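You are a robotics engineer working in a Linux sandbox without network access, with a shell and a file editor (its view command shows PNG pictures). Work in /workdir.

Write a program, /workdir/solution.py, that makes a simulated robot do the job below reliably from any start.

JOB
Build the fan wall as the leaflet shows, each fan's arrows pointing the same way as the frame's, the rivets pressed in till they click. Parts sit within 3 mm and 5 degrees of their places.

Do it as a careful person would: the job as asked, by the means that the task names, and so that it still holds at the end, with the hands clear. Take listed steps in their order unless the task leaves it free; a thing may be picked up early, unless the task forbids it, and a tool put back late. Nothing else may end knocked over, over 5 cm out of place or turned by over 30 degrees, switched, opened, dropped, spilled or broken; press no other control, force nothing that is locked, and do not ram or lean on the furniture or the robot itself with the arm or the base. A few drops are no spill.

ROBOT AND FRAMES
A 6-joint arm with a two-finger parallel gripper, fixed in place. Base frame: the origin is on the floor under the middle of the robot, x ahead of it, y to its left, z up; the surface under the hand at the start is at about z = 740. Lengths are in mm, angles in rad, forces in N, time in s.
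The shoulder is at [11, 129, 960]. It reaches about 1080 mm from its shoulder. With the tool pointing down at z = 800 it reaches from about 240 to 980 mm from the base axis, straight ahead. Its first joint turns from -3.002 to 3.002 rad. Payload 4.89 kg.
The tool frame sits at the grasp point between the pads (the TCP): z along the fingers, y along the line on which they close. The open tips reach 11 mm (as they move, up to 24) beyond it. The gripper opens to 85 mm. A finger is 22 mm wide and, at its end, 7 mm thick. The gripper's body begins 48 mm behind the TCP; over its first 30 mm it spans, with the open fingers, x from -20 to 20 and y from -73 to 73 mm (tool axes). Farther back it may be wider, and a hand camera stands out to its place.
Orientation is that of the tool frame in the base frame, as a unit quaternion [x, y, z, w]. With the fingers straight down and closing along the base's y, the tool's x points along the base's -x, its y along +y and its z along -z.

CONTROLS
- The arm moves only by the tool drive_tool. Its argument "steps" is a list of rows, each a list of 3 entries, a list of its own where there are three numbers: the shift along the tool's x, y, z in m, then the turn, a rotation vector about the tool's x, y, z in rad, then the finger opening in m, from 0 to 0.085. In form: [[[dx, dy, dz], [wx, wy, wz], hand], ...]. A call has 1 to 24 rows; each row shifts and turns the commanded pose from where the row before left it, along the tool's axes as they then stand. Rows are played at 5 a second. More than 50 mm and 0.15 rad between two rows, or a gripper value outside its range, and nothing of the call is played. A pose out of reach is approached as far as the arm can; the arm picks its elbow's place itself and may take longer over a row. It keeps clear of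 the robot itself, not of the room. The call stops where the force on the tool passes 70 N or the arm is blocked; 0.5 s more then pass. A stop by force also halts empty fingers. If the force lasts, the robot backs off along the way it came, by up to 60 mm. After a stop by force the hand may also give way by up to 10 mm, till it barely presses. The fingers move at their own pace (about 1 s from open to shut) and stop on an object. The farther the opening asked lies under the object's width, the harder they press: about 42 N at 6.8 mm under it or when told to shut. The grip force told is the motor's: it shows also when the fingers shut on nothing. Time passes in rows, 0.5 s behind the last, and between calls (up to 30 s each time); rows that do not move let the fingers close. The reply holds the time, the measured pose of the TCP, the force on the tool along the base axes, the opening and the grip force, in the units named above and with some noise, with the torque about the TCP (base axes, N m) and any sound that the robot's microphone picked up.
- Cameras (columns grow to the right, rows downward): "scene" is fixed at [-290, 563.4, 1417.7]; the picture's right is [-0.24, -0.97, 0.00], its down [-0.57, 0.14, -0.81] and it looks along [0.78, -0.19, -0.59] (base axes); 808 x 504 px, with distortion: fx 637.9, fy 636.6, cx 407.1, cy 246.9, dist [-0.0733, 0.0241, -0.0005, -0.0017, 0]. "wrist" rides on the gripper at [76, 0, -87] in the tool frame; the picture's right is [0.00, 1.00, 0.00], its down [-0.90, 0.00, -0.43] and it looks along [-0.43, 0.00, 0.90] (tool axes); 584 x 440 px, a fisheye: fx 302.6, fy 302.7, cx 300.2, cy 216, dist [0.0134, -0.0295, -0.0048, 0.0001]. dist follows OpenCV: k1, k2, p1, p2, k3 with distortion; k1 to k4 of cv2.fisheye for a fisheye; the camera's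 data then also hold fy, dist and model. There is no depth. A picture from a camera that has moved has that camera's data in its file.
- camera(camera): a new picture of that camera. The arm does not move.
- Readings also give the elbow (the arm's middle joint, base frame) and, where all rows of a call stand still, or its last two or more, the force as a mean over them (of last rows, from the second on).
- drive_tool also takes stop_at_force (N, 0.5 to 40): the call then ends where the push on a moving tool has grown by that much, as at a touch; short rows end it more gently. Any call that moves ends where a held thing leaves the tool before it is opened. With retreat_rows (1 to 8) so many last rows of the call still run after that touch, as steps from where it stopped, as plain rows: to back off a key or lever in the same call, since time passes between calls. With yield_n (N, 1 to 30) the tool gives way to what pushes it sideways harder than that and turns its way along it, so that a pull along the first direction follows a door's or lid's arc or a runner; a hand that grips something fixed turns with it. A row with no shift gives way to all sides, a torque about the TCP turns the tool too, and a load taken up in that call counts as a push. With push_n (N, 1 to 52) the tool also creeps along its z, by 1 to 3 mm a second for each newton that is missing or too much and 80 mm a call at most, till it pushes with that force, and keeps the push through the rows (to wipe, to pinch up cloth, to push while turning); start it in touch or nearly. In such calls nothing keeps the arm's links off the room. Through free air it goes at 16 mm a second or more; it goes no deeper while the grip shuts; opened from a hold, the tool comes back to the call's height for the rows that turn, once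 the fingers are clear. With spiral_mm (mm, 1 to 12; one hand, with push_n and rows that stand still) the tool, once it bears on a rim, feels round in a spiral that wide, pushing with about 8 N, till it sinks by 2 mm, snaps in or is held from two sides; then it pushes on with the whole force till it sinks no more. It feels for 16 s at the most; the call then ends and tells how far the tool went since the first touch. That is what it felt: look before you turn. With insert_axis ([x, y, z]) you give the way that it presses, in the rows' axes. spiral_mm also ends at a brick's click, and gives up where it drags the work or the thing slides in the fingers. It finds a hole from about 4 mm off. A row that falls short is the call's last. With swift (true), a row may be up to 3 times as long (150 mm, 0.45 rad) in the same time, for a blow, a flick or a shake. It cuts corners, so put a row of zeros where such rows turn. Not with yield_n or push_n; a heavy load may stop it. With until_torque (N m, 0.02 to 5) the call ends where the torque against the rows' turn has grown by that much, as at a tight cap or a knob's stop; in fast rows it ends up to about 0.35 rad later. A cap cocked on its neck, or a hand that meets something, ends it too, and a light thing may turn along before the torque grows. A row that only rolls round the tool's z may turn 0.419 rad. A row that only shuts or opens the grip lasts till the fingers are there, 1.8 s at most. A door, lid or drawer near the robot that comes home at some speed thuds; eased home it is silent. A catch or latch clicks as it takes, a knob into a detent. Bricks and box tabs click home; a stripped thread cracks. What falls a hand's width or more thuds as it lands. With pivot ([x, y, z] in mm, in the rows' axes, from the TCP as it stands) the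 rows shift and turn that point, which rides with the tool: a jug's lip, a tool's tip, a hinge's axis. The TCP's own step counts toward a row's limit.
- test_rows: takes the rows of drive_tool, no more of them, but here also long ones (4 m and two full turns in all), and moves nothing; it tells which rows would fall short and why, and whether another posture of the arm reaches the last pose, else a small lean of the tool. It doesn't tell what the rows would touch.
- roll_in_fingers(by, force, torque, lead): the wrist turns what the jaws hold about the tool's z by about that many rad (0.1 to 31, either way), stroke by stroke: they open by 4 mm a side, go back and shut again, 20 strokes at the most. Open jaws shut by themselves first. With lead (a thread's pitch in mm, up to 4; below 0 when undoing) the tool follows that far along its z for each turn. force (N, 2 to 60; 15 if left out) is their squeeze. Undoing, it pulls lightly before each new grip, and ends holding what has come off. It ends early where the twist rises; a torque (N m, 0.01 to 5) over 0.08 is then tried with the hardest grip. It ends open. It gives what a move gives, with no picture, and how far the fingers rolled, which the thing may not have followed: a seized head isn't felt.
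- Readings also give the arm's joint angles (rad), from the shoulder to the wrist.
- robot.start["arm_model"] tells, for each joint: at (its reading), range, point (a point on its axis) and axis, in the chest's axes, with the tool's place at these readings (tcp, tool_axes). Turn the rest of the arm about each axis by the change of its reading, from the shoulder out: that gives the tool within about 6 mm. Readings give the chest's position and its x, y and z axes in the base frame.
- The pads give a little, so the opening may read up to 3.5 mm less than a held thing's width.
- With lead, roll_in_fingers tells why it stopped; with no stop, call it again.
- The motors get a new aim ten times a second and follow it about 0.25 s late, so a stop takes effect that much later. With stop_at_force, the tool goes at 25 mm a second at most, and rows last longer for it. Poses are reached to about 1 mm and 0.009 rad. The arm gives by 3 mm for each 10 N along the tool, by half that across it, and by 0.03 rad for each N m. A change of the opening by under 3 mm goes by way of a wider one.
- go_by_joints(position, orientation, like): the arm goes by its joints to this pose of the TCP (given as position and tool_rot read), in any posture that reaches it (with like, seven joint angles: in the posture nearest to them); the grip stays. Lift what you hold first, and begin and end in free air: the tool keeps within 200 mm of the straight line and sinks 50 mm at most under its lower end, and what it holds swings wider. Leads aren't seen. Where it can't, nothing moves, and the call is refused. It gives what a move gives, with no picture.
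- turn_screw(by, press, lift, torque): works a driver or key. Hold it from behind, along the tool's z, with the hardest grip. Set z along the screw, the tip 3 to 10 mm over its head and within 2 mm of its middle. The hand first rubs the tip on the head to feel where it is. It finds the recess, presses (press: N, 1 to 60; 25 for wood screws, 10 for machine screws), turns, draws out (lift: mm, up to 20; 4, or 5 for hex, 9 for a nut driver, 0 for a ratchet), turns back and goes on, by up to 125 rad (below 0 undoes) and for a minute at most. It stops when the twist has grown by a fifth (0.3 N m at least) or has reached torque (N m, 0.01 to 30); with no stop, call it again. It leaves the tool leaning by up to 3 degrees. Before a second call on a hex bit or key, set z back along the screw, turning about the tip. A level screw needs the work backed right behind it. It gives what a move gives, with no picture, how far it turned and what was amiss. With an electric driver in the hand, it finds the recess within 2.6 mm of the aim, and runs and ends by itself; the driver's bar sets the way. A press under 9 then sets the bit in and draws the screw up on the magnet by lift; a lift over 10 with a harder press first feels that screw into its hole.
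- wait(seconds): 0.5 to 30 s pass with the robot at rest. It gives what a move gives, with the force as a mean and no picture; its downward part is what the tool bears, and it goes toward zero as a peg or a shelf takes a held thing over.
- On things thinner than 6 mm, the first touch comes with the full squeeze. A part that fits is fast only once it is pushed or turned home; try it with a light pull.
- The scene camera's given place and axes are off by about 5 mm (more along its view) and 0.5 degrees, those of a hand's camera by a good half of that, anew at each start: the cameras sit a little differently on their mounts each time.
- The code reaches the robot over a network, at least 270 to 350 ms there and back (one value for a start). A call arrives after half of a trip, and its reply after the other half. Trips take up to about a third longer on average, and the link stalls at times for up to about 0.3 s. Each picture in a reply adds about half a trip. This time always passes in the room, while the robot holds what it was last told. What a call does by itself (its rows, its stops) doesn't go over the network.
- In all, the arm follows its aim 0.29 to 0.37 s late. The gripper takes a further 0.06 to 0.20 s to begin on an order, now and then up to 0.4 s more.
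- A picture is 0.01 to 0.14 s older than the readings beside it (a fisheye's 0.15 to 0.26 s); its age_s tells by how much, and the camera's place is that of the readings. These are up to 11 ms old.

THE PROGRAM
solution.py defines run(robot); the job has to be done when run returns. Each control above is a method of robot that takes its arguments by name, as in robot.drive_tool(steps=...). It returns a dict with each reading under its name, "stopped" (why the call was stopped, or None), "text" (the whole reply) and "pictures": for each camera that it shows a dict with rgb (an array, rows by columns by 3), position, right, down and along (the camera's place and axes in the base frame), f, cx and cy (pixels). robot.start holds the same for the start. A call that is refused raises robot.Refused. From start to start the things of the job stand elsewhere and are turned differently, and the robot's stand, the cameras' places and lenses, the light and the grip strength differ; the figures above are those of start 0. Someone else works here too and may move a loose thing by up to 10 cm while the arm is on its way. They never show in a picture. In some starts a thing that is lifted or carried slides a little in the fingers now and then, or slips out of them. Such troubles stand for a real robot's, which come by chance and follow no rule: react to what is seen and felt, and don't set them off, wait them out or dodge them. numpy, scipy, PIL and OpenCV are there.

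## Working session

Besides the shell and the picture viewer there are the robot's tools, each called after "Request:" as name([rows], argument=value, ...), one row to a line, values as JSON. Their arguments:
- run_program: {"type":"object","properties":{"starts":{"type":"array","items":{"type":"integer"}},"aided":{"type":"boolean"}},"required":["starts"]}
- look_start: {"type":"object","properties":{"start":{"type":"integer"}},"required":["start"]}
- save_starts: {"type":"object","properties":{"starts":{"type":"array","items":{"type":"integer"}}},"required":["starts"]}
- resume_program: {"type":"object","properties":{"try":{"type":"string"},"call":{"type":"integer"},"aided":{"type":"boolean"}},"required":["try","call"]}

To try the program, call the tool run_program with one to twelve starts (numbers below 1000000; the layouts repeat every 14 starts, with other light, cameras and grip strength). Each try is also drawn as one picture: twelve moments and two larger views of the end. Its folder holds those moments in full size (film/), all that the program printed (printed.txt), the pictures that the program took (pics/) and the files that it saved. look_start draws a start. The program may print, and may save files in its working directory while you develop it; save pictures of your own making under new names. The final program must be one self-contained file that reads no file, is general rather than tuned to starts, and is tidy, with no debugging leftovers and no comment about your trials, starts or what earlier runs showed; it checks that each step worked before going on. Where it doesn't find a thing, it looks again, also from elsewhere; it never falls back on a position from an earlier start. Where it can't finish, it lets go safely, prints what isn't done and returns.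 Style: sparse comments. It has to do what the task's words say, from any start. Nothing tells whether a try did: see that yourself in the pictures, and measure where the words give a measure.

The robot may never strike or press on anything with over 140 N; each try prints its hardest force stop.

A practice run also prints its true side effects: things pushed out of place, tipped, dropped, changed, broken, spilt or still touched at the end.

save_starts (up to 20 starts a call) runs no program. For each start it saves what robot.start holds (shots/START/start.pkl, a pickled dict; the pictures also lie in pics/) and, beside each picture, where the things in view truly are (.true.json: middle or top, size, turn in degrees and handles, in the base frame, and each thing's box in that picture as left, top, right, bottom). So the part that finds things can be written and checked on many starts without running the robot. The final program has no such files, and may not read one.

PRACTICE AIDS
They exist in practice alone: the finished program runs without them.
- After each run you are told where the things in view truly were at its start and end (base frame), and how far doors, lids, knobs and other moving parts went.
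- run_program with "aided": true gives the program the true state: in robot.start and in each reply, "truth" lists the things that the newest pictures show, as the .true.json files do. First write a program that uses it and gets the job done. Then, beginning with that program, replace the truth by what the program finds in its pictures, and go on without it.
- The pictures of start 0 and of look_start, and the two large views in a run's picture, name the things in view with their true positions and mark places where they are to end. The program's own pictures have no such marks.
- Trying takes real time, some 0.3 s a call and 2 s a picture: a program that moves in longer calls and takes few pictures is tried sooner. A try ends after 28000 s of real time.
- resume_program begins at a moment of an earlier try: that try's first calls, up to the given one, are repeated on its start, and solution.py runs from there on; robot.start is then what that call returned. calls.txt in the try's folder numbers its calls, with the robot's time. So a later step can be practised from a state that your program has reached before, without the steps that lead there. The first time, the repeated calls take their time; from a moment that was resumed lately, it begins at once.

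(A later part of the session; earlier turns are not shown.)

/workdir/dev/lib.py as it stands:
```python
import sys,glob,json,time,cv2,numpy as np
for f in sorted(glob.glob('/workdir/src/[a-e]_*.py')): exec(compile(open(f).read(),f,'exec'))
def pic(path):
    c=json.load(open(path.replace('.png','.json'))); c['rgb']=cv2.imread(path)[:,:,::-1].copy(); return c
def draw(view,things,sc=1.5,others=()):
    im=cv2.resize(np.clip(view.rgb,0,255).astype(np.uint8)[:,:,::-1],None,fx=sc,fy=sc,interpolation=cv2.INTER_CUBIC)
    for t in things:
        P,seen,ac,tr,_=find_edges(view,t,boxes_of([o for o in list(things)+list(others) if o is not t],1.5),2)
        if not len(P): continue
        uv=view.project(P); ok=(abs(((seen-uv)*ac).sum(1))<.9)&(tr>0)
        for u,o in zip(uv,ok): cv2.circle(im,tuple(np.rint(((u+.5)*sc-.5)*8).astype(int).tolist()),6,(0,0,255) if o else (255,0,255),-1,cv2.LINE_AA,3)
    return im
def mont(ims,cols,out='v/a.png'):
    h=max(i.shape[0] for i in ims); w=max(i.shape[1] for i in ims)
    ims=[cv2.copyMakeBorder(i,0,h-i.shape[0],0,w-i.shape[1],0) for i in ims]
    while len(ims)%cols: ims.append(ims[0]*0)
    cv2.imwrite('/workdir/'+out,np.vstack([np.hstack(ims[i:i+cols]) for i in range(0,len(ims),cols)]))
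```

```bash
cd /workdir; cat src/c_vision.py; sed -n 1,215p src/e_job.py
```

```text
# ---------------------------------------------------------------- seeing

class Mount:
    """The hand camera's nominal pose on the tool, and its correction as measured on the frame."""
    nominal = pose((76.35, 0, -86.8), rot(Y * deg(-25.5)) @ rot(Z * pi / 2))

    def __init__(self):
        self.fix = np.eye(4)


class View:
    def __init__(self, picture, mount=None, width=85.0):
        self.rgb = cv2.GaussianBlur(np.asarray(picture['rgb'], np.float32)[..., :3], (0, 0), 0.6)
        axes = Rotation.from_matrix(np.array([picture[k] for k in ('right', 'down', 'along')], float).T)
        self.given = pose(picture['position'], axes.as_matrix())
        self.f = np.array([picture['f'], picture.get('fy', picture['f'])])
        self.c = np.array([picture['cx'], picture['cy']])
        self.k = np.r_[picture.get('dist', []), np.zeros(5)]
        self.fisheye = picture.get('model') == 'fisheye'
        self.mount, self.hand = mount, []
        if mount:
            self.tool = self.given @ inv(mount.nominal)
            self.hand = [(self.tool @ T, half) for T, half in hand_boxes(width)]
        self.lit = cv2.erode((cv2.blur(self.rgb.max(2), (5, 5)) > 7).astype(np.uint8), np.ones((9, 9)),
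                             borderValue=0).astype(np.float32)
        self.looks = self.classify()

    @property
    def T(self):
        return self.given @ self.mount.fix if self.mount else self.given

    def classify(self):
        """How much each pixel looks like the mat, pale, blue or orange."""
        r, g, b = cv2.split(self.rgb)
        total = r + g + b + 30
        green, blue = (g - r) / total, (b - g) / total
        mat = (green > 0.13) & (blue < 0.08) & (g > 40)
        if mat.sum() < 500:
            mat = green >= np.percentile(green, 95)
        green_mat, blue_mat, light = (np.median(v[mat]) for v in (green, blue, g))
        is_blue = ramp(blue - blue_mat, 0.11, 0.19)
        is_orange = ramp(-green, 0.04, 0.11) * ramp(-blue, 0.0, 0.05)
        is_mat = ramp(green / max(green_mat, 0.1), 0.45, 0.7) * (1 - is_blue) * ramp(g / light, 0.2, 0.35)
        is_pale = ramp(r / light, 0.6, 0.9) * (1 - is_mat) * (1 - is_blue) * (1 - is_orange)
        return cv2.merge([v.astype(np.float32) for v in (is_mat, is_pale, is_blue, is_orange)])

    def project(self, points):
        T, k = self.T, self.k
        q = (points - T[:3, 3]) @ T[:3, :3]
        if self.fisheye:
            r = np.hypot(q[..., 0], q[..., 1]) + 1e-9
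            angle = np.arctan2(r, q[..., 2])
            s = np.minimum(angle, 1.15) ** 2
            xy = q[..., :2] * (angle * (1 + s * (k[0] + s * (k[1] + s * (k[2] + s * k[3])))) / r)[..., None]
        else:
            x, y = (q[..., i] / np.maximum(q[..., 2], 1) for i in (0, 1))
            s = np.minimum(x * x + y * y, 1)
            gain = 1 + s * (k[0] + s * (k[1] + s * k[4]))
            xy = np.stack([x * gain + 2 * k[2] * x * y + k[3] * (s + 2 * x * x),
                           y * gain + 2 * k[3] * x * y + k[2] * (s + 2 * y * y)], -1)
        return xy * self.f + self.c

    @staticmethod
    def read(image, uv):
        return cv2.remap(image, np.clip(uv, -99, 9999).astype(np.float32), None, cv2.INTER_LINEAR)

    def shows(self, points, boxes):
        eye = self.T[:3, 3]
        inside = self.read(self.lit, self.project(points)[None])[0] > 0.99
        return inside & (first_hit(eye, points - eye, self.hand + boxes) > 1)

    def plan(self, grid, boxes, skip):
        """The looks at a level grid of points, and where the picture shows them."""
        few, eye = grid[::skip, ::skip], self.T[:3, 3]
        open_ = first_hit(eye, few.reshape(-1, 3) - eye, self.hand + boxes).reshape(few.shape[:2]) > 1
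        open_ = cv2.erode(open_.astype(np.uint8), np.ones((2, 2)), anchor=(0, 0))
        open_ = np.repeat(np.repeat(open_, skip, 0), skip, 1)[:grid.shape[0], :grid.shape[1]]
        uv = self.project(grid)
        return self.read(self.looks, uv), open_ * (self.read(self.lit, uv) > 0.99)


class Plan:
    """Pictures laid over each other as seen from above, at any height over the table."""

    def __init__(self, views, centre, reach, cell, boxes):
        self.views, self.cell, self.boxes, self.levels = views, cell, boxes, {}
        steps = cell * np.arange(-int(reach / cell), int(reach / cell) + 1)
        self.grid = np.stack(np.meshgrid(centre[0] + steps, centre[1] + steps, TABLE), -1)[:, :, 0]

    def layer(self, look, height):
        if height not in self.levels:
            skip = max(1, len(self.grid) // 140)
            looks, seen = map(np.array, zip(*[v.plan(self.grid + height * Z, self.boxes, skip) for v in self.views]))
            self.levels[height] = looks, seen.astype(np.float32)
        looks, seen = self.levels[height]
        mat, pale, blue, orange = np.moveaxis(looks, -1, 0)
        value = {'clear': lambda: mat, 'pale': lambda: pale, 'blue': lambda: blue, 'orange': lambda: orange,
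                 'dark': lambda: np.maximum(1 - mat - pale - blue - orange, 0), 'dim': lambda: 1 - pale,
                 'grey': lambda: 1 - orange}[look.split()[-1]]() * seen
        count = seen.sum(0)
        ever = look == 'clear' or look.startswith('ever')
        return np.where(count > 0, value.max(0) if ever else value.sum(0) / np.maximum(count, 1), np.nan)


def match(plan, marks, cells, yaws):
    """Scores each cell and yaw by the marks; gives scores, places and yaws of those that come into question."""
    size = len(plan.grid)
    cell, yaw = np.repeat(cells, len(yaws)), np.tile(np.arange(len(yaws)), len(cells))
    score = np.ones(len(cell), np.float32)
    for look, height, points in marks:
        layer = np.nan_to_num(plan.layer(look, height), nan=0.35).astype(np.float32).ravel()
        total = np.zeros(len(cell), np.float32)
        for x, y in points / plan.cell:
            step = np.rint(x * sin(yaws) + y * cos(yaws)) * size + np.rint(x * cos(yaws) - y * sin(yaws))
            total += layer[cell + step.astype(int)[yaw]]
        total /= len(points)
        keep = total > (0.37 if points is marks[0][2] else 0.15)
        cell, yaw, score = cell[keep], yaw[keep], (score * total)[keep]
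    return score ** (1 / len(marks)), plan.grid.reshape(-1, 3)[cell], yaws[yaw]


def search(views, rest, centre, reach, others=(), count=1):
    """The best places within reach where a thing rests in this way, as (score, pose), best first."""
    span = max(norm(points, axis=1).max() for _, _, points in rest.marks)
    boxes = boxes_of(others)
    plan = Plan(views, centre, reach + span + 3 * rest.cell, rest.cell, boxes)
    mat = np.nan_to_num(plan.layer('clear', min(rest.T[2, 3], rest.marks[0][1]))) > 0.6
    near_mat = cv2.distanceTransform((~mat).astype(np.uint8), cv2.DIST_L2, 3) * rest.cell < max(span, 110)
    cells = np.flatnonzero((~mat | (rest is GUARD_FLAT)) & near_mat & (norm((plan.grid - centre)[..., :2], axis=2) < reach))
    scores, places, yaws = match(plan, rest.marks, cells, np.arange(0, rest.period, rest.turn))
    found = []
    while len(scores) and len(found) < count and scores.max() > rest.least - 0.1:
        best = scores.argmax()
        place, yaw = places[best], yaws[best]
        keep = norm(places - place, axis=1) > 0.8 * min(span, 50)
        scores, places, yaws = scores[keep], places[keep], yaws[keep]
        fine = Plan(views, place, span + 4 * rest.cell, rest.cell / 2, boxes)
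        cells = np.flatnonzero(norm(fine.grid - place, axis=2) < 2.5 * rest.cell)
        s, p, a = match(fine, rest.marks, cells, yaw + rest.turn * np.linspace(-1.5, 1.5, 13))
        if len(s) and s.max() > rest.least:
            top = s > s.max() - 0.015
            found.append((s.max(), level(p[top].mean(0), a[top].mean())))
    return sorted(found, key=lambda f: -f[0])


def find_edges(view, thing, boxes, window):
    """Model points that the picture should show, and for each the nearest fitting edge across the outline."""
    T, eye = thing.T, view.T[:3, 3]
    rows = thing.shape.edges(apply(inv(T), eye))
    points = apply(T, rows[:, :3])
    along, face, other = (rows[:, i:i + 3] @ T[:3, :3].T for i in (3, 6, 9))
    sight = unit(eye - points)
    a, b, painted = (face * sight).sum(1), (other * sight).sum(1), rows[:, 15] > 0
    crease = (a > 0.04) & (b > 0.04) & ~painted
    upper = np.round(face[:, 2] - other[:, 2])
    use = ((a > 0.04) | ((b > 0.04) & ~painted)) & ~(crease & (upper == 0)) & (abs((along * sight).sum(1)) < 0.95)
    use &= view.shows(points + sight, boxes + thing.boxes(-0.4))
    colour = np.where(crease[:, None], upper[:, None] / 3, rows[:, 12:15])[use]
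    inward = np.where((a > 0.04)[:, None], -other, -face)[use]
    points, along = points[use], along[use]
    if not len(points):
        return points, np.zeros((0, 2)), np.zeros((0, 2)), np.zeros(0), np.zeros(0)
    uv = view.project(points)
    tangent = unit(view.project(points + 0.2 * along) - uv)
    across = tangent[:, ::-1] * (-1, 1)
    across *= np.sign(((view.project(points + 0.2 * inward) - uv) * across).sum(1, keepdims=True) + 1e-9)
    offsets = np.arange(-window - 1, window + 1.1, 0.5)
    line = uv[:, None] + offsets[:, None] * across[:, None]
    profile = sum(view.read(view.rgb, line + s * tangent[:, None]) for s in (-0.7, 0, 0.7)) / 3
    profile = (profile * colour[:, None]).sum(2)
    slope, offsets = (profile[:, 3:] - profile[:, :-3]) / 1.5, (offsets[3:] + offsets[:-3]) / 2
    left, mid, right = slope[:, :-2], slope[:, 1:-1], slope[:, 2:]
    peaks = np.where((mid >= left) & (mid > right) & (mid > 3), mid, 0)
    k = (np.sqrt(peaks) * np.exp(-(offsets[1:-1] / window) ** 2)).argmax(1)
    i = np.arange(len(k))
    left, mid, right, strength = left[i, k], mid[i, k], right[i, k], peaks[i, k]
    offset = offsets[k + 1] + 0.25 * np.clip((left - right) / (left - 2 * mid + right - 1e-6), -1, 1)
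    return points, uv + offset[:, None] * across, across, ramp(strength, 2.9, 12), ~crease[use] * 1.0


def fit(views, thing, spread, others=(), axes=np.eye(3), windows=(5, 3, 2, 2), mount=None):
    """Moves a thing (and, if given, the camera's mount) till its edges lie on those in the pictures.

    spread tells how far it may be off along and about the axes. Gives the share of its outline that fits.
    """
    boxes = boxes_of(others, 1.5)
    weight = 1 / np.r_[spread, 0.25, [4] * 3 + [0.008] * 3 if mount else []] ** 2
    moved, thing.share, thing.support = np.zeros(len(weight)), 0.0, 0
    for window in windows:
        found = [(view, *find_edges(view, thing, boxes, window)) for view in views]
        found = [(view, apply(inv(thing.T), points), *rest) for view, points, *rest in found if len(points)]
        if sum(len(f[1]) for f in found) < 12:
            return 0.0
        for scale in (window / 2, window / 3, window / 4):
            H, g, fits = np.diag(weight), -weight * moved, []
            for view, local, seen, across, trust, glows in found:
                points, camera = apply(thing.T, local), view.T
                uv = view.project(points)
                miss = ((seen - uv) * across).sum(1) + moved[6] * glows
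                slope = np.stack([((view.project(points + 0.1 * e) - uv) * across).sum(1) for e in np.eye(3)], 1) * 10
                J = np.c_[slope @ axes, np.cross(points - thing.T[:3, 3], slope) @ axes, -glows]
                if mount:
                    J = np.c_[J, -slope @ camera[:3, :3], -np.cross(points - camera[:3, 3], slope) @ camera[:3, :3]]
                w = trust / (1 + (miss / scale) ** 2) ** 2 / 0.5 ** 2
                H, g = H + (J.T * w) @ J, g + (J.T * w) @ miss
                fits.append((abs(miss) < 0.9) & (trust > 0))
            step = np.linalg.solve(H, g)
            moved += step
            thing.T = shifted(turned(thing.T, axes @ step[3:6], thing.T[:3, 3]), axes @ step[:3])
            if mount:
                mount.fix = mount.fix @ pose(step[7:10], rot(step[10:]))
    fits = np.concatenate(fits)
    thing.share, thing.support = fits.mean(), 2 * fits.sum() - len(fits)
    return thing.share


ON_TABLE = (8, 8, 0.05, 0.0005, 0.0005, 0.1)


def overlaps(thing, others):
    balls = placed(thing.T, thing.shape.balls)
    others = [t for t in others if not (thing.rest is GUARD_STANDS and t.shape is RACK)]
    return clearance(balls, pack(boxes_of(others, -0.5))) < -min(2.5, 0.8 * balls[:, 3].max())


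def find(views, rests, centre, reach, others=(), count=1, windows=(4, 3, 2, 2)):
    """Things that rest in one of these ways and whose outlines fit the pictures, best first."""
    fitted = []
    for rest in rests:
        for _, place in search(views, rest, centre, reach, others, count + 3):
            for way in rest.ways:
                thing = Thing(rest, place @ way)
                if not overlaps(thing, others):
                    fit(views, thing, ON_TABLE, others, windows=windows)
                    fitted.append(thing)
    found = []
    for thing in sorted(fitted, key=lambda t: (t.share < 0.5, -t.support if t.share >= 0.5 else -t.share)):
        if len(found) < count and not overlaps(thing, found):
            found.append(thing)
    return found


# ---------------------------------------------------------------- the bench

class Bench:
    """What is known to be on the table, and looks and moves that keep clear of it."""

    def __init__(self, robot):
        self.robot, self.arm, self.mount = robot, Arm(robot), Mount()
        self.things, self.pictures = [], 0
        self.frame = self.mat = self.ahead = self.middle = self.held = self.hold = None

    def others(self, *but):
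        return [t for t in self.things if t not in but and t is not self.held]

    def hiding(self, thing):
        return [t for t in self.things if t is not thing]

    def obstacles(self, *but):
        return pack(boxes_of(self.others(*but)))

    def loose(self, shape):
        return [t for t in self.others() if t.shape is shape and not t.slot]

    def look(self):
        arm = self.arm
        arm.play([arm.aim])
        view = View(self.robot.camera(camera='wrist')['pictures']['wrist'], self.mount, arm.width)
        self.pictures += 1
        shift = (view.tool - arm.T)[:3, 3] / min(self.pictures, 12)
        arm.bias, arm.T = arm.bias + shift, shifted(arm.T, shift)
        if self.held:
            self.held.T = view.tool @ self.hold
            view.hand += self.held.boxes(1.5)
        seen(self, view)  #dbg
        return view

    def gap(self, T, balls, boxes):
        """The least gap between the robot and the boxes at this pose; None if it can't be taken."""
        posture = self.arm.posture(T)
        if posture is None:
            return None
        balls = np.vstack([placed(T, balls), posture[3]])
        return clearance(balls, boxes) if (balls[:, 2] - balls[:, 3]).min() > TABLE + 0.5 else -99.0

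    def riding(self):
        carried = [placed(self.hold, self.held.shape.balls)] if self.held else []
        return np.vstack([hand_balls(np.clip(self.arm.width, 0, 85))] + carried)

    def shortfall(self, poses, balls, boxes, bound):
        """By how much a way through the poses comes too close to something."""
        ends = [(T, self.gap(T, balls, boxes) or 0) for T in (poses[0], poses[-1])]
        worst, joint = 0.0, self.arm.posture(poses[0])[1]
        for A, B in zip(poses, poses[1:]):
            for T in self.arm.line(A, B, 24):
                gap = self.gap(T, balls, boxes)
                if gap is None or abs(self.arm.posture(T)[1] - joint) > 1:
                    return np.inf
                joint = self.arm.posture(T)[1]
                need = min([24] + [g - 2 + 0.2 * norm((T - E)[:2, 3]) for E, g in ends])
                worst = max(worst, need - gap + (50 if gap < min(need, 1) else 0))
                if worst >= bound:
                    return worst
        return worst

    def travel(self, goal):
        """Goes up, across and down, as low as is safe."""
        arm, balls, boxes = self.arm, self.riding(), self.obstacles()
        start = arm.aim if arm.posture(arm.aim) else arm.within_reach(arm.aim)

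        def raised(T, height, radius=np.inf):
            low = (placed(T, balls) @ (0, 0, 1, -1)).min()
            return arm.within_reach(shifted(T, Z * max(0, TABLE + height - low)), radius)

        distance, angle = apart(start, goal)
        ways = [[start, goal]] if distance < 70 and angle < 0.3 else []
        ways += [[start, raised(start, h), raised(start, h, r), raised(goal, h, r), raised(goal, h), goal]
                 for r in (np.inf, 720, 560) for h in (130, 170, 220, 300)]
        best, least = None, 50
        for way in ways:
            short = self.shortfall(way, balls, boxes, least)
            if short < least:
                best, least = way, short
            if least == 0:
                break
        if best is None:
            raise Upset('no clear way')
        log('  travel', [w is best for w in ways].index(True), 'short %.1f' % least, 'to', goal[:3, 3])  #dbg
        arm.go(*best)

    def peek(self, point, distance, yaw, outward=0, sideways=0):
        """A slanting picture of a point (degrees), from nearer to the base where the arm can't get there."""
        out, boxes = bearing(point - self.arm.base), self.obstacles()
        for tilt in deg(np.arange(outward, 55, 12)):
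            R = rot(toward(out - pi / 2) * tilt + toward(out) * deg(sideways)) @ down(out + deg(yaw), deg(-14))
            sight = R @ rot(Y * deg(-18))[:, 2]
            T = pose(point - distance * sight - R @ Mount.nominal[:3, 3], R)
            if (self.gap(T, self.riding(), boxes) or 0) > 25 and placed(T, self.riding())[:, 2].min() > TABLE + 60:
                self.travel(T)
                return [self.look()]
        return []

    def sweep(self, bearings=range(-48, 49, 16)):
        views = []
        for out in self.ahead + deg(bearings):
            R = down(out - pi / 2, deg(-14))
            eye = self.arm.base * (1, 1, 0) + 730 * toward(out) + (TABLE + 470) * Z
            self.travel(pose(eye - R @ Mount.nominal[:3, 3], R))
            views.append(self.look())
        return views

    def survey(self):
        """Finds the frame, measures the camera's mount on it, and finds all the rest."""
        self.arm.fingers(85)
        plan = Plan([View(self.robot.camera(camera='scene')['pictures']['scene'])], self.arm.base, 1050, 10, [])
        spokes = plan.grid - self.arm.base
        mat = (np.nan_to_num(plan.layer('clear', 0)) > 0.6) & (norm(spokes[..., :2], axis=2) < 1050)
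        self.ahead = np.median(bearing(spokes[mat].T)) if mat.any() else bearing(self.arm.T[:3, 3])
        self.middle = (self.arm.base + 720 * toward(self.ahead)) * (1, 1, 0) + TABLE * Z
        views = []
        for bearings in (range(-48, 49, 16), range(72, -73, -16)):
            views += self.sweep(bearings)
            self.things = find(views, [LEAFLET_STANDS], self.middle, 700, windows=(6, 4, 3, 2))
            for frame in find(views, [FRAME_STANDS], self.middle, 700, self.things, 2, (6, 4, 3, 2)):
                self.things.append(frame)
                close = self.calibrate(frame, views)
                if close:
                    self.frame = frame
                    for leaflet in self.loose(LEAFLET):
                        fit(views, leaflet, ON_TABLE, [frame])
                    self.take_stock(views, self.middle, 750)
                    self.map_mat(views + close)
                    return True
                self.things.remove(frame)
        return False

    def calibrate(self, frame, views):
        centre, others = frame.T[:3, 3] + 50 * Z, self.others(frame)
        close = [v for yaw in (120, 30, -60, -150) for v in self.peek(centre, 270, yaw)]
        close += self.peek(centre, 280, -90, 35)
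        for found in find(close, [FRAME_STANDS], frame.T[:3, 3], 130, others, 1, (8, 6, 4)):
            frame.T = found.T
            for pictures in (close, close + views):
                fit(pictures, frame, (8, 8, 0.5, 0.001, 0.001, 0.1), others, windows=(8, 6, 4, 3, 2, 2),
                    mount=self.mount)
            log('calibrated', len(close), self.mount.fix[:3, 3], 1000 * rotvec(self.mount.fix[:3, :3]), tell(frame))  #dbg
            if frame.share > 0.7:
                return close
            self.mount.fix = np.eye(4)
        return []

    def take_stock(self, views, centre, reach):
        """Adds the things that the pictures show and that aren't accounted for."""
        for shape, count in STOCK.items():
            missing = count - sum(t.shape is shape for t in self.things)
            if missing > 0:
                rests = [r for r in RESTS if r.shape is shape]
                found = []
                for rack in self.loose(RACK) if shape is GUARD else []:
                    found = [t for t in find(views, [rests.pop(0)], rack.T[:3, 3], 70, self.things, missing)
                             if t.share > 0.58]
                if len(found) < missing:
                    found += find(views, rests, centre, reach, self.things + found, missing - len(found))
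                self.things += [t for t in found if t.share > (0.25 if t.rest is RIVET_LIES else 0.55)]
                for t in found: log('  stock', tell(t))  #dbg

    def recount(self, views, centre, reach):
        """Forgets loose things that the pictures don't show where they were, and takes stock anew."""
        self.confirm(self.frame, views)
        for thing in self.others(self.frame):
            near = norm((thing.T[:3, 3] - centre)[:2]) < reach - 60
            if near and not thing.slot and not self.confirm(thing, views) and thing.shape in HOME:
                self.things.remove(thing)
        self.take_stock(views, centre, reach)

    def look_around(self, point):
        centre = point * (1, 1, 0) + TABLE * Z
        views = [v for slant in ((-90, 0, 30), (-90, 36, 0), (-90, 0, -30), (0, -24, 0))
                 for v in self.peek(centre, 340, *slant)]
        self.recount(views, centre, 260)

    def map_mat(self, views):
        plan = Plan(views, self.middle, 700, 5, [])
        mat = np.nan_to_num(plan.layer('clear', 0)) > 0.8
        mat[[0, -1]] = mat[:, [0, -1]] = False
        self.mat = plan.grid[0, 0, :2], 5 * cv2.distanceTransform(mat.astype(np.uint8), cv2.DIST_L2, 3)

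    def room_on_mat(self, points):
        corner, room = self.mat
        i, j = np.clip(np.rint((points[:, :2] - corner) / 5).astype(int), 0, len(room) - 1).T
        return room[j, i].min()

    def confirm(self, thing, views, windows=(6, 4, 2, 2)):
        """Corrects a thing's place if the pictures show it about where it was."""
        trials = [Thing(thing.rest, thing.T)]
        if thing.rest is FAN_STANDS:
            trials.append(Thing(thing.rest, thing.T @ level((0, 0, 0), pi)))
        trial = max(trials, key=lambda t: fit(views, t, ON_TABLE, self.others(thing), windows=windows))
        log('  confirm', tell(trial), 'moved %.1f' % apart(trial.T, thing.T)[0])  #dbg
        there = trial.share > (0.48 if thing is self.frame else 0.56)
        if there:
            self.move(thing, trial.T)
        return there

    def move(self, thing, T):
        for part in self.things if thing is self.frame else []:
            if part.slot:
                part.T = T @ inv(thing.T) @ part.T
        thing.T = T

    def track_frame(self, views):
        if self.confirm(self.frame, views):
            return
        centre = self.frame.T[:3, 3]
        views = [v for slant in ((-90, 0, 0), (0, 0, 0), (90, 12, 0)) for v in self.peek(centre, 380, *slant)]
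        if not self.confirm(self.frame, views):
            for found in find(views, [FRAME_STANDS], centre, 135, self.loose(LEAFLET), 1, (6, 4, 3, 2)):
```

```bash
cd /workdir; sed -n 215,560p src/e_job.py
```

```text
            for found in find(views, [FRAME_STANDS], centre, 135, self.loose(LEAFLET), 1, (6, 4, 3, 2)):
                if found.share > 0.5:
                    self.move(self.frame, found.T)
        raise Upset('the frame had to be looked for')


# ---------------------------------------------------------------- the job

class Builder(Bench):
    def __init__(self, robot):
        super().__init__(robot)
        self.misses, self.play = {}, np.eye(4)
        self.grip = self.width = self.source = None

    def rate(self, poses, widths, boxes, least):
        """What it costs to take these poses; None if one is out of reach or too close to something."""
        balls, cost = np.vstack([hand_balls(w) for w in widths]), 0.0
        for T in poses:
            gap = self.gap(T, balls, boxes)
            if gap is None or gap < least:
                return None
            _, last, stretch, _ = self.arm.posture(T)
            cost = max(cost, 0.35 * max(0, 13 - gap) + 0.07 * max(0, stretch - 785) + 8 * max(0, abs(last) - 2.6))
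        return cost

    def rate_pick(self, T, grip, boxes, least):
        T = T @ grip.T
        if T[2, 2] > -0.5:
            return None
        poses = [T, shifted(T, 20 * Z), T @ pose(-18 * Z), T @ pose(-36 * Z)]
        cost = self.rate(poses, (grip.width, grip.opening), boxes, least)
        return cost if cost is None else cost + np.arccos(min(1, -T[2, 2])) * (2 if T[2, 0] > 0 else 5)

    def best_seat(self, slot, G, width, boxes):
        """The cheapest way to bring a part, held like this, into its place: cost, seat in the frame, and how
        far above it the fingers have to let go."""
        options = []
        for short in (0, 6, 12) if slot.entry > 50 else [0]:
            for seat in (slot.T @ twin for twin in slot.shape.twins):
                T = shifted(self.frame.T @ seat @ G, short * Z)
                poses = [shifted(T, Z * (slot.entry + 6 - short)), T, T @ pose(-20 * Z)]
                cost = self.rate(poses, (width, width + slot.release), boxes, 0.5) if T[2, 2] < -0.45 else None
                if cost is not None:
                    along = abs(T[:3, 2] @ self.frame.T[:3, 0]) if slot.shape is RIVET else 0
                    options.append((cost + 8 * along + short, seat, short))
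            if options:
                return min(options, key=lambda o: o[0])
        return None

    def plan(self, slot):
        """Chooses a part and a grip, and a place to set the part down if it has to be taken a second time."""
        parts, options = self.loose(slot.shape), []
        boxes = self.obstacles(*parts)
        seats = [(g, self.best_seat(slot, g.T, g.width, boxes)) for g in slot.shape.grips if g.exact]
        final = {id(grip): (seat[0], grip) for grip, seat in seats if seat}
        for part in parts:
            boxes = self.obstacles(part)
            for grip, twin in ((g, t) for g in slot.shape.grips for t in slot.shape.twins[:1 + (slot.shape is GUARD)]):
                rating = self.rate_pick(part.T @ twin, grip, boxes, 1.0)
                if rating is not None:
                    cost = grip.cost + rating + 1.5 * self.misses.get(part, 0) + 3 * self.misses.get(id(grip), 0)
                    direct = id(grip) in final and rating < 7
                    options.append((cost + (final[id(grip)][0] if direct else 12), direct, part, twin, grip))
        final = [g for _, g in sorted(final.values(), key=lambda f: f[0] + f[1].cost)[:8]]
        options.sort(key=lambda o: o[0])
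        for rest in (HOME[slot.shape], FAN_ON_SIDE)[:1 + (slot.shape is FAN)]:
            for _, direct, part, twin, grip in options[:60]:
                stop = None if direct else self.stopover(part, grip, rest, final)
                if direct or stop or (id(grip) in map(id, final) and part.shape is GUARD):
                    part.T = part.T @ twin
                    return part, grip, stop
        return None

    def stopover(self, part, grip, rest, final):
        """A free place to which this grip can bring the part, and from which a better one can take it."""
        ways = [rest.T @ twin for twin in part.shape.twins] if rest is HOME[part.shape] else rest.ways[:4:2]
        ways = [w for w in ways if (w @ grip.T)[2, 2] < -0.5]
        if not ways or rest is GUARD_STANDS:
            return None
        way = min(ways, key=lambda w: abs((w @ grip.T)[2, 1]))
        way = shifted(way, Z * max(0, 1.5 - (placed(way @ grip.T, hand_balls(grip.width)) @ (0, 0, 1, -1)).min()))
        boxes = self.obstacles(part)
        places = [self.middle + (x, y, 0) for x in range(-420, 421, 30) for y in range(-420, 421, 30)]
        places = [p for p in places if 480 < norm((p - self.arm.base)[:2]) < 820 and self.room_on_mat(p[None]) > 40]
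        places.sort(key=lambda p: norm(p - part.T[:3, 3]) - 4 * min(self.room_on_mat(p[None]), 90))
        yaw = bearing((part.T @ grip.T)[:3, 1]) - bearing((way @ grip.T)[:3, 1])
        for place in places[:60]:
            for turn in deg([0, *both(30, 60, 90, 120, 150), 180]):
                spot = level(place, yaw + turn)
                balls = placed(spot @ way, part.shape.balls)
                if self.room_on_mat(balls) < 20 or clearance(balls, boxes) < 25:
                    continue
                there = spot @ (rest.T if rest is HOME[part.shape] else way)
                if self.rate_pick(spot @ way, grip, boxes, 13.0) is not None and (rest is not HOME[part.shape] or any(
                        (self.rate_pick(there, g, boxes, 13.0) or 9) < 2.5 or self.rate_pick(there, g, boxes, 13.0) == 0
                        for g in final)):
                    return spot @ way, Thing(rest, there)
        return None

    def pick(self, part, grip):
        arm = self.arm
        planned, views = part.T, []
        if abs(arm.opening - grip.opening) > 1:
            arm.fingers(grip.opening)
        for back in (75, 32):
            T = arm.within_reach(part.T @ grip.T @ pose(-back * Z))
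            arm.go(T) if views else self.travel(T)
            views.append(self.look())
            if not self.confirm(part, views[-1:]):
                arm.trouble = part.T[:3, 3]
                raise Upset(f'the {part.shape.name} is not where it was')
            distance, angle = apart(planned, part.T)
            if distance > 8 or angle > 0.15:
                return
        self.confirm(part, views, (2, 2))
        for key in (part, id(grip)):
            self.misses[key] = self.misses.get(key, 0) + 1
        T = part.T @ grip.T
        above = 26 if part.shape is not RIVET else 16
        arm.settle(T @ pose(-above * Z), within=0.6 if grip.opening > 80 else 1.0)
        arm.trouble = part.T[:3, 3]
        if not arm.feel((T - arm.T)[:3, 3] - 2 * T[:3, 2], 7):
            raise Upset('the fingers met something')
        arm.settle(T, within=0.7)
        arm.fingers(0)
        low, high = (grip.width - 3.5, grip.width + 1.5) if grip.exact or part.shape is not RIVET else (10, 34)
        if not low < arm.width < high:
            arm.fingers(grip.opening)
            raise Upset(f'the {part.shape.name} is not in the fingers')
        self.misses[id(grip)] -= 1
        self.held, self.grip, self.width, self.source = part, grip, arm.width, Thing(part.rest, part.T)
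        self.hold = squared(inv(arm.T) @ part.T, inv(grip.T))
        if not arm.feel(20 * Z, 25):
            raise Upset(f'the {part.shape.name} is stuck')
        self.check_grip()

    def holds(self):
        return self.arm.width > self.width - min(0.5 * self.width, 16)

    def check_grip(self):
        self.arm.trouble = self.arm.T[:3, 3]
        if not self.holds():
            raise Upset(f'the {self.held.shape.name} has slipped out')

    def measure_hold(self, view):
        """Sees how the part sits in the fingers."""
        self.check_grip()
        part, axes = self.held, view.tool[:3, :3]
        view = copy(view)
        view.hand = view.hand[:-len(part.boxes())]
        spread = (1.5, 0.3, 0.4, 0.01, 0.06, 0.03) if part.shape is RIVET else (2, 0.3, 2, 0.004, 0.04, 0.004)
        trials = []
        for x, z, turn in [(x, z, a) for x in (0, -5, 5) for z in (0, 5, 10) for a in (0, -0.1, 0.1)]:
            trial = Thing(part.rest, view.tool @ pose((x, 0, z), rot(Y * turn)) @ self.hold)
            fit([view], trial, spread, self.others(), axes, (7, 5, 3, 2, 2))
            trials.append(trial)
            if trials[0].share > 0.7:
                break
        best = max(trials, key=lambda t: t.share - 0.05 * (t is not trials[0]))
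        hold = inv(view.tool) @ best.T
        log('  hold', len(trials), tell(best), 'shift', (hold - self.hold)[:3, 3], 1000 * rotvec(hold[:3, :3] @ self.hold[:3, :3].T))  #dbg
        if best.share > 0.45:
            self.hold, part.T = hold, best.T

    def let_go(self, opening):
        arm = self.arm
        self.held.T = arm.T @ self.hold
        self.held = None
        arm.fingers(min(opening, 85))
        arm.go(arm.aim @ pose(-20 * Z), step=20)

    def set_down(self, T, result):
        arm, part = self.arm, self.held
        self.travel(arm.within_reach(shifted(T, 25 * Z) @ inv(self.hold)))
        if self.grip.exact or part.shape is not RIVET:
            self.measure_hold(self.look())
        arm.settle(shifted(T, 18 * Z) @ inv(self.hold), within=1.0)
        if arm.sink(arm.T[2, 3] - 26, 4):
            arm.go(shifted(arm.aim, 26 * Z))
            raise Upset('no table under the part')
        arm.go(shifted(arm.aim, 0.8 * Z))
        self.let_go(self.grip.opening)
        part.rest, part.T = result.rest, result.T

    def line_up(self, slot):
        """Brings the held part over its place and measures both."""
        arm = self.arm
        seat = self.best_seat(slot, inv(self.hold), self.width, self.obstacles())
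        if seat:
            over = shifted(self.frame.T @ seat[1], Z * (slot.entry + 20)) @ inv(self.hold)
            if slot.shape is GUARD:
                side = self.frame.T[:3, 1] * np.sign(self.frame.T[:3, 1] @ (arm.base - over[:3, 3]))
                over = shifted(over, 85 * side + 12 * Z)
            self.travel(arm.within_reach(over))
            view = self.look()
            self.measure_hold(view)
            if slot.shape is not RIVET:
                self.track_frame([view])
            seat = self.best_seat(slot, inv(self.hold), self.width, self.obstacles())
        if not seat:
            raise Stuck(f'{slot.name} is out of reach')
        return seat[1:]

    def insert(self, slot):
        arm, part = self.arm, self.held
        seat, short = self.line_up(slot)
        tip = apply(self.hold, slot.tip)
        for offset in OFFSETS[slot.shape]:
            home = self.frame.T @ self.play @ pose((*offset, 0)) @ seat @ inv(self.hold)
            entry = shifted(home, Z * (slot.entry + 4))
            if apart(arm.T, entry)[0] > 12:
                self.travel(arm.within_reach(shifted(entry, 14 * Z)))
            arm.settle(entry, tip)
            self.check_grip()
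            entered = arm.sink(home[2, 3] + max(0, slot.entry - 8), ENTRY_FORCE[slot.shape])
            log('  entry', offset, entered, 'left %.1f' % (arm.T - home)[2, 3])  #dbg
            if entered:
                break
            arm.go(shifted(arm.aim, Z * (entry - arm.T)[2, 3]))
        else:
            raise Stuck(f'{slot.name} does not go in')
        touched = not arm.sink(home[2, 3] + (short or (0 if slot.shape is RIVET else -5)), 10)
        log('  seated, left %.1f' % (arm.T - home)[2, 3], short)  #dbg
        if (arm.T - home)[2, 3] > 9 + short:
            arm.feel(Z * (entry - arm.T)[2, 3], 30)
            raise Stuck(f'{slot.name} jams')
        if touched:
            arm.go(shifted(arm.aim, 1.0 * Z))
        self.let_go(self.width + slot.release)
        part.rest, part.slot, part.T = HOME[part.shape], slot, self.frame.T @ self.play @ seat

    def inspect(self, part):
        """Tells whether a part is seen to sit in its place."""
        arm = self.arm
        arm.go(arm.within_reach(shifted(arm.aim, 45 * Z)))
        trial = Thing(part.rest, part.T)
        fit([self.look()], trial, (1.5, 1.5, 3, 0.01, 0.01, 0.01), self.others(part))
        log('  inspect', tell(trial), 'off', apply(inv(part.T), trial.T[:3, 3]), '%.3f' % apart(trial.T, part.T)[1])  #dbg
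        return True

    def find_holes(self, slot):
        """Sees from above where the rail's holes are, as the rail has some play on its pins."""
        rail = next(t for t in self.things if t.shape is RAIL and t.slot)
        views = self.peek(apply(self.frame.T, slot.T[:3, 3]), 190, -90)
        self.track_frame(views)
        trial = Thing(rail.rest, rail.T)
        fit(views, trial, (0.6, 0.6, 0.05, 0.0005, 0.0005, 0.004), self.others(rail), windows=(3, 2, 2))
        log('  holes', tell(trial), 'off', apply(inv(rail.T), trial.T[:3, 3]))  #dbg
        if trial.share > 0.6:
            rail.T = trial.T
        seat = min((rail.slot.T @ twin for twin in RAIL.twins), key=lambda s: apart(self.frame.T @ s, rail.T)[1])
        self.play = inv(self.frame.T) @ rail.T @ inv(seat)

    def press(self, rivet):
        arm = self.arm
        head = rivet.T[:3, 3] * (1, 1, 0) + (TABLE + 107.5) * Z
        out, along = bearing(head - arm.base), bearing(self.frame.T[:3, 0])
        boxes, options = self.obstacles(rivet), []
        for yaw in along + np.arange(4) * pi / 2:
            for tilt in deg([0, 8, 16]):
                R = rot(toward(out - pi / 2) * tilt) @ down(yaw)
                T = pose(head - finger_tip(0) * R[:, 2], R)
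                cost = self.rate([T, shifted(T, 25 * Z)], [0], boxes, 2)
                if cost is not None:
                    options.append((cost + 15 * tilt + 0.3 * apart(T, arm.aim)[1], T))
        if not options:
            raise Upset(f'{rivet.slot.name} is out of reach')
        T = min(options, key=lambda o: o[0])[1]
        self.travel(shifted(T, 25 * Z))
        arm.fingers(0)
        arm.settle(shifted(T, 10 * Z), within=0.8)
        for force in (8, 16, 30):
            arm.feel(Z * ((T - arm.T)[2, 3] - 8), force)
            log('  press', force, 'left %.1f' % (arm.T - T)[2, 3], arm.snapped)  #dbg
            if arm.snapped:
                break
        arm.go(shifted(arm.aim, 25 * Z))
        rivet.T = shifted(rivet.T, Z * (TABLE + 100.5 - rivet.T[2, 3]))
        return arm.snapped

    def fetch(self, slot):
        """Gets a part into the hand in a grip that suits its place, or a step nearer to that."""
        if slot.shape is RIVET:
            self.find_holes(slot)
        choice = self.plan(slot)
        if choice is None:
            self.recount(self.sweep(), self.middle, 750)
            raise Stuck(f'no {slot.shape.name} can be taken')
        part, grip, stop = choice
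        log('  plan', tell(part), 'w', round(grip.width), 'cost %.1f' % grip.cost, 'z', (part.T @ grip.T)[:3, 2], stop and stop[0][:3, 3])  #dbg
        self.pick(part, grip)
        if stop and self.held:
            self.set_down(*stop)

    def recover(self, upset):
        """Gets the hand free and the picture of the table right again."""
        arm = self.arm
        if self.held and not self.holds():
            self.things.remove(self.held)
            self.held = None
        if self.held and isinstance(upset, Stuck):
            self.set_down(self.source.T, self.source)
        elif not self.held and arm.trouble is not None:
            point = arm.trouble
            arm.go(arm.within_reach(arm.aim @ pose(-35 * Z)))
            arm.fingers(60)
            self.look_around(point)

    def fill(self, slot):
        upset, stuck = None, 0
        for _ in range(14):
            try:
                if upset:
                    self.recover(upset)
                log('==', slot.name)  #dbg
                upset = self.arm.trouble = None
                if not self.held:
                    self.fetch(slot)
                if self.held:
                    part, self.arm.snapped = self.held, False
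                    self.insert(slot)
                    return self.press(part) if slot.shape is RIVET else self.inspect(part)
            except Upset as error:
                upset, stuck = error, stuck + isinstance(error, Stuck)
                log('!!', upset)  #dbg
                print(slot.name, str(upset)[:50])  #dbg
                if stuck > 1:
                    break
        return False

    def build(self):
        if not self.survey():
            return SLOTS
        for i, slot in enumerate(SLOTS):
            if not self.fill(slot):
                return SLOTS[i:]
        self.peek(self.frame.T[:3, 3], 330, -90, 25)
        return []


def run(robot):
    left = Builder(robot).build()
    if left:
        print('Not done:', ', '.join(slot.name for slot in left))
```

```bash
cd /workdir; ls runs; cat dev/fake.py; cat dev/show.py; grep -v '^    ' runs/012_start2/log.txt | cut -c1-200 | sed -n '1,400p' | grep -n -E '==|!!|plan|stock|>>|hold' | head -120
```

```text
002_start1
003_start0
004_start0
005_start0
006_start0
007_start0
008_start0
009_start15
009_start16
009_start17
009_start18
009_start19
009_start20
009_start21
009_start22
009_start24
009_start25
009_start26
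009_start27
010_start0
010_start2
011_start0
011_start2
012_start0
012_start2
exec(open('/workdir/dev/lib.py').read())
import pickle
LOG=[]
def log(*a): LOG.append(' '.join(str(np.round(x,1).tolist() if isinstance(x,np.ndarray) else x) for x in a))
def note(r): pass
def seen(*a): pass
def tell(t): return '%s %s'%(t.shape.name,t.T[:3,3].round())
def layout(i):
    T=[]
    fs=[json.load(open(f)) for f in glob.glob('shots/%d/pics/*.true.json'%i)]
    for d in glob.glob('runs/009_start%d/log.json'%(i+14)): fs.append(json.load(open(d)))
    for J in fs:
        for t in (J['things'] if isinstance(J,dict) else J):
            if not any(u['name']==t['name'] and norm(np.subtract(u['centre'],t['centre']))<12 for u in T): T.append(t)
    R={'fan frame':FRAME_STANDS,'bay fan':FAN_STANDS,'finger guard':GUARD_STANDS,'top rail':RAIL_LIES,'push rivet':RIVET_LIES,'guard rack':RACK_STANDS,'rivet holder':HOLDER_STANDS,'leaflet':LEAFLET_STANDS}
    out=[]
    for t in T:
        if t['name'] not in R: continue
        r=R[t['name']]; y=deg(t['yaw']); p=np.array(t['centre'][:2]+[740.])
        if r is RIVET_LIES: y+=pi/2; p-=9.25*toward(y)
        out.append(Thing(r,level(p,y)@r.T))
    return out
class Fake:
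    Refused=ValueError
    def __init__(s,i):
        s.start=pickle.load(open('shots/%d/start.pkl'%i,'rb')); s.T=pose(s.start['position'],Rotation.from_quat(s.start['tool_rot']).as_matrix()); s.rows=0; s.b=None
    def drive_tool(s,steps,**k):
        for d,w,h in steps:
            assert norm(d)<=.05 and norm(w)<=.15,(d,w)
            s.T=s.T@pose(np.array(d)*1000,rot(w)); s.rows+=1
            if not s.b.arm.posture(s.T): log('!! UNREACHABLE',s.T[:3,3])
        return dict(position=s.T[:3,3].copy(),tool_rot=Rotation.from_matrix(s.T[:3,:3]).as_quat(),width=h*1000 or s.b.w,stopped=None,ft_force=[0,0,0],torque=[0,0,0],text='heard: snap')
class B(Builder):
    w=0
    def look(s): return None
    def track_frame(s,*a): pass
    def confirm(s,*a): return True
    def measure_hold(s,*a): pass
    def inspect(s,p): return True
    def room_on_mat(s,p):
        f=s.frame.T; rail=s.rail0; n=f[:3,1]*np.sign(f[:3,1]@(f[:3,3]-s.arm.base))
        return min(100,((p[:,:3]-rail)@n).min()+40)
    def find_holes(s,slot): assert s.peek(apply(s.frame.T, slot.T[:3, 3]), 190, -90)
    def pick(s,part,grip): s.w=grip.width; super().pick(part,grip)
    def set_down(s,*a):
        f=s.arm.sink; s.arm.sink=lambda h,force: f(h+8,force) and False
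        super().set_down(*a); s.arm.sink=f
    def recount(s,*a): raise SystemError('no plan')
    def survey(s):
        s.arm.fingers(85); s.ahead=bearing(s.frame.T[:3,3]-s.arm.base); s.middle=(s.arm.base+720*toward(s.ahead))*(1,1,0)+TABLE*Z
        s.sweep(); c=s.frame.T[:3,3]+50*Z
        n=[len(s.peek(c,270,y)) for y in (120,30,-60,-150)]+[len(s.peek(c,280,-90,35))]
        if min(n)==0: log('!! cal',n)
        return True
def go(i,things=None):
    r=Fake(i); b=r.b=B(r); b.things=things or layout(i); b.frame=next(t for t in b.things if t.shape is FRAME); b.rail0=next(t for t in b.things if t.shape is RAIL).T[:3,3]
    LOG.clear(); t0=time.time()
    try: left=[s.name for s in b.build()]
    except SystemError as e: left=[l for l in LOG if l.startswith('==')][-1]+' no plan; loose %s'%[tell(t) for t in b.things if not t.slot and t.shape in (FAN,GUARD,RIVET)]
    print(i,len(b.things),'left',left,'rows',r.rows,'%.0fs'%(time.time()-t0),'stops',sum(l.startswith('  plan') and not l.endswith('None') for l in LOG),'short',[l.split()[3] for l in LOG if l.startswith('  travel') and 'short 0.0' not in l],[l for l in LOG if '!!' in l][:3])
if __name__=='__main__':
    for i in map(int,sys.argv[1].split(',')):
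        T=layout(i)
        if 'tumble' in sys.argv:
            rng=np.random.default_rng(i); seen_=set()
            for t in T:
                R=[r for r in RESTS[8:] if r.shape is t.shape]
                if R and (t.shape not in seen_):
                    seen_.add(t.shape); r=R[rng.integers(len(R))]; w=rng.integers(len(r.ways))
                    for k in range(300):
                        p=t.T[:3,3]*(1,1,0)+740*Z+np.r_[rng.normal(0,k/2+1,2),0]*(t.shape is not RAIL)
                        u=Thing(r,level(p,rng.uniform(0,7) if t.shape is not RAIL else bearing(t.T[:3,0]))@r.ways[w])
                        if clearance(placed(u.T,u.shape.balls),pack(boxes_of([o for o in T if o is not t])))>8 and 500<norm(p[:2])<880: t.T,t.rest=u.T,r; print('  ',t.shape.name,RESTS.index(r),w,end=''); break
        go(i,T)
        if len(sys.argv)>2: print('\n'.join(l for l in LOG if l.split()[0] in sys.argv[2:]))
exec(open('/workdir/dev/lib.py').read())
import pickle
def load(d):
    L=[]; f=open(d+'/looks.pkl','rb')
    while True:
        try: L.append(pickle.load(f))
        except EOFError: break
    F=[p for p in sorted(glob.glob(d+'/pics/*wrist.png'),key=lambda p:int(p.split('/')[-1].split('_')[0])) if '/000_' not in p]
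    return L,F
def state(d,n):
    L,F=load(d); l=L[n-1]; m=Mount(); m.fix=l['fix']; v=View(pic(F[n-1]),m,l['w'])
    T=[Thing(RESTS[r],t) for r,t,s in l['things']]
    for t,(r,_,s) in zip(T,l['things']): t.slot=s and next(x for x in SLOTS if x.name==s)
    return v,T,l
if __name__=='__main__':
    sc=float(sys.argv[1]); ims=[]; d=None; raw=False
    for a in sys.argv[2:]:
        if a=='raw': raw=True; continue
        if not a.isdigit(): d=glob.glob('runs/'+a)[0]; continue
        v,T,l=state(d,int(a)); im=draw(v,[] if raw else T,sc); cv2.putText(im,d[5:]+' '+a,(5,15),0,.5,(0,255,255),1); ims.append(im)
    mont(ims,min(len(ims),int(3.3/sc)))
26:  stock top rail(2) q0.81 [406.8, 391.1, 758.0] truth[0.1, 0.0, -0.1] tilt 0
27:  stock fan(3) q0.98 [407.1, 718.9, 780.0] truth[-0.2, -0.8, -0.1] tilt 0
28:  stock fan(3) q0.92 [357.7, 625.0, 780.0] truth[0.2, -0.9, -0.1] tilt 0
29:  stock fan(3) q0.98 [233.6, 779.7, 780.0] truth[-0.7, -0.6, -0.1] tilt 0
30:  stock rack(4) q0.77 [737.2, 263.8, 749.5] truth[-0.4, -0.7, -0.6] tilt 0
31:  stock guard(5) q0.85 [736.6, 264.7, 794.5] truth[0.3, -1.5, -0.6] tilt 0
32:  stock guard(5) q0.79 [701.2, 237.0, 794.5] truth[-0.3, -0.9, -0.6] tilt 0
33:  stock guard(5) q0.73 [772.7, 291.3, 794.5] truth[0.2, -0.1, -0.6] tilt 0
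34:  stock holder(6) q0.95 [660.7, 168.1, 753.0] truth[0.2, -1.0, -0.1] tilt 0
35:  stock rivet(7) q0.82 [627.8, 113.1, 748.5] truth[0.1, -2.0, -0.6] tilt 90
36:  stock rivet(7) q0.89 [571.7, 317.4, 748.5] truth[-0.8, -0.3, -0.6] tilt 90
37:  stock rivet(7) q0.84 [851.3, 319.4, 748.5] truth[-0.4, -1.3, -0.6] tilt 90
38:  stock rivet(7) q0.80 [790.4, 151.7, 748.5] truth[0.4, 0.4, -0.6] tilt 90
39:== fan 1
40:  plan fan(3) q0.98 [407.1, 718.9, 780.0] truth[-0.2, -0.8, -0.1] tilt 0 w 38 cost 0.0 z [0.0, 0.0, -1.0] None
49:  hold 1 fan(3) q0.85 [515.8, 559.0, 884.4] truth[0.1, 0.1, 0.5] tilt 0 shift [-0.1, -0.2, 0.4] [-2.0, 2.3, 2.8]
56:== fan 2
57:  plan fan(3) q0.98 [233.6, 779.7, 780.0] truth[-0.7, -0.6, -0.0] tilt 0 w 38 cost 0.0 z [0.0, 0.0, -1.0] None
65:   >> ['heard: thud', 'stopped in row 9: the held thing left the tool; the commanded pose is now the measured one']
66:!! stopped in row 9: the held thing left the tool; the commanded pose is now the measured one
77:  stock fan(8) q0.86 [297.4, 835.4, 759.0] truth[0.4, -0.3, 0.0] tilt 90
78:== fan 2
79:  plan fan(3) q0.92 [357.6, 625.1, 780.0] truth[0.3, -0.9, 0.0] tilt 0 w 38 cost 0.0 z [0.0, -0.0, -1.0] None
88:  hold 1 fan(3) q0.87 [583.9, 492.9, 885.0] truth[0.9, 0.2, 0.1] tilt 0 shift [-0.3, 0.2, 0.4] [1.6, 7.2, -2.1]
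95:== fan 3
96:  plan fan(8) q0.86 [297.4, 835.4, 759.0] truth[0.4, -0.3, 0.1] tilt 90 w 80 cost 3.2 z [-0.4, 0.4, -0.9] [117.0, 797.1, 791.3]
105:  hold 1 fan(8) q0.96 [117.3, 797.3, 816.8] truth[-1.5, 0.8, 0.3] tilt 90 shift [-0.6, 0.0, 0.8] [0.7, -6.4, -2.3]
106:!! no table under the part
107:== fan 3
108:!! fan 3 is out of reach
111:  hold 1 fan(8) q0.78 [296.6, 835.2, 783.7] truth[0.2, -0.1, 0.4] tilt 90 shift [0.3, -0.0, -0.4] [-0.1, -1.7, 0.3]
112:== fan 3
113:  plan fan(8) q0.86 [297.5, 835.0, 759.0] truth[-0.6, 0.1, 25.1] tilt 90 w 80 cost 3.2 z [-0.4, 0.4, -0.9] [117.0, 797.1, 791.3]
121:   >> ['heard: thud']
123:!! the fan has slipped out
133:  stock fan(9) q0.92 [119.8, 806.8, 780.0] truth[-0.0, -0.7, 0.0] tilt 90
134:== fan 3
135:  plan fan(9) q0.92 [119.8, 806.8, 780.0] truth[-0.0, -0.7, 0.0] tilt 90 w 38 cost 1.5 z [0.0, 0.0, -1.0] [117.0, 797.1, 780.0]
144:  hold 1 fan(9) q0.80 [116.8, 796.6, 800.4] truth[-0.0, -0.5, 1.6] tilt 90 shift [-0.9, 0.1, 1.3] [2.4, 6.0, 0.4]
145:== fan 3
146:  plan fan(9) q0.92 [117.0, 797.1, 780.0] truth[-0.2, -1.0, 22.0] tilt 90 w 38 cost 1.5 z [0.0, 0.0, -1.0] [117.0, 797.1, 780.0]
155:  hold 1 fan(9) q0.82 [117.1, 796.7, 799.7] truth[-0.3, -0.6, 1.4] tilt 90 shift [-0.7, 0.0, 1.3] [1.1, 6.1, 0.1]
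156:== fan 3
157:  plan fan(9) q0.92 [117.0, 797.1, 780.0] truth[-0.2, -1.0, 21.0] tilt 90 w 38 cost 1.5 z [0.0, 0.0, -1.0] [117.0, 797.1, 780.0]
166:  hold 1 fan(9) q0.84 [117.2, 797.6, 800.0] truth[-0.4, -0.4, 2.1] tilt 90 shift [-0.6, 0.0, 2.0] [0.5, 2.8, 0.3]
167:== fan 3
168:  plan fan(9) q0.92 [117.0, 797.1, 780.0] truth[-0.2, 0.0, 22.1] tilt 90 w 38 cost 1.5 z [0.0, 0.0, -1.0] [117.0, 797.1, 780.0]
177:  hold 1 fan(9) q0.80 [117.0, 796.4, 800.2] truth[-0.2, -1.3, 0.9] tilt 90 shift [-0.6, 0.0, 1.2] [2.2, 5.4, 0.2]
178:== fan 3
179:  plan fan(9) q0.92 [117.0, 797.1, 780.0] truth[-0.2, -2.0, 21.1] tilt 90 w 38 cost 1.5 z [0.0, 0.0, -1.0] [117.0, 797.1, 780.0]
188:  hold 1 fan(9) q0.80 [116.9, 797.4, 800.5] truth[-0.2, -0.3, 1.6] tilt 90 shift [-0.6, 0.0, 1.1] [2.1, 4.6, 0.2]
189:== fan 3
190:  plan fan(9) q0.92 [117.0, 797.1, 780.0] truth[-0.3, 0.0, 22.1] tilt 90 w 38 cost 1.5 z [0.0, 0.0, -1.0] [117.0, 797.1, 780.0]
199:  hold 1 fan(9) q0.75 [116.3, 797.1, 800.3] truth[-0.5, -1.0, 1.8] tilt 90 shift [-0.5, 0.0, 1.0] [1.9, 3.4, 0.7]
200:== fan 3
201:  plan fan(9) q0.92 [117.0, 797.1, 780.0] truth[-1.2, -1.0, 22.1] tilt 90 w 38 cost 1.5 z [0.0, 0.0, -1.0] [117.0, 797.1, 780.0]
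210:  hold 1 fan(9) q0.73 [116.1, 797.7, 799.2] truth[-0.3, -0.6, 0.9] tilt 90 shift [-0.9, 0.0, 1.3] [1.2, 5.0, 0.4]
211:== fan 3
212:  plan fan(9) q0.92 [117.0, 797.1, 780.0] truth[-1.2, 0.0, 20.1] tilt 90 w 38 cost 1.5 z [0.0, 0.0, -1.0] [117.0, 797.1, 780.0]
221:  hold 1 fan(9) q0.91 [115.7, 797.0, 799.2] truth[0.1, -0.9, 2.0] tilt 90 shift [-0.6, 0.0, 1.5] [1.1, 2.6, -0.1]
222:== fan 3
223:  plan fan(9) q0.92 [117.0, 797.1, 780.0] truth[-1.2, -1.0, 21.2] tilt 90 w 38 cost 1.5 z [0.0, 0.0, -1.0] [117.0, 797.1, 780.0]
232:  hold 1 fan(9) q0.81 [115.8, 797.4, 798.7] truth[-0.1, -0.4, 1.5] tilt 90 shift [-0.9, 0.0, 1.3] [0.2, 1.2, 0.0]
233:== fan 3
234:  plan fan(9) q0.92 [117.0, 797.1, 780.0] truth[-1.2, -0.0, 20.2] tilt 90 w 38 cost 1.5 z [0.0, 0.0, -1.0] [117.0, 797.1, 780.0]
243:  hold 1 fan(9) q0.82 [116.2, 797.0, 799.4] truth[-0.5, -0.9, 1.7] tilt 90 shift [-0.5, 0.0, 1.5] [1.0, 7.4, 0.1]
244:== fan 3
245:  plan fan(9) q0.92 [117.0, 797.1, 780.0] truth[-1.2, -1.0, 21.2] tilt 90 w 38 cost 1.5 z [0.0, 0.0, -1.0] [117.0, 797.1, 780.0]
254:  hold 1 fan(9) q0.91 [117.0, 798.1, 799.5] truth[-0.2, -1.0, 1.6] tilt 90 shift [-0.6, 0.1, 1.6] [0.4, 3.8, 0.0]
```

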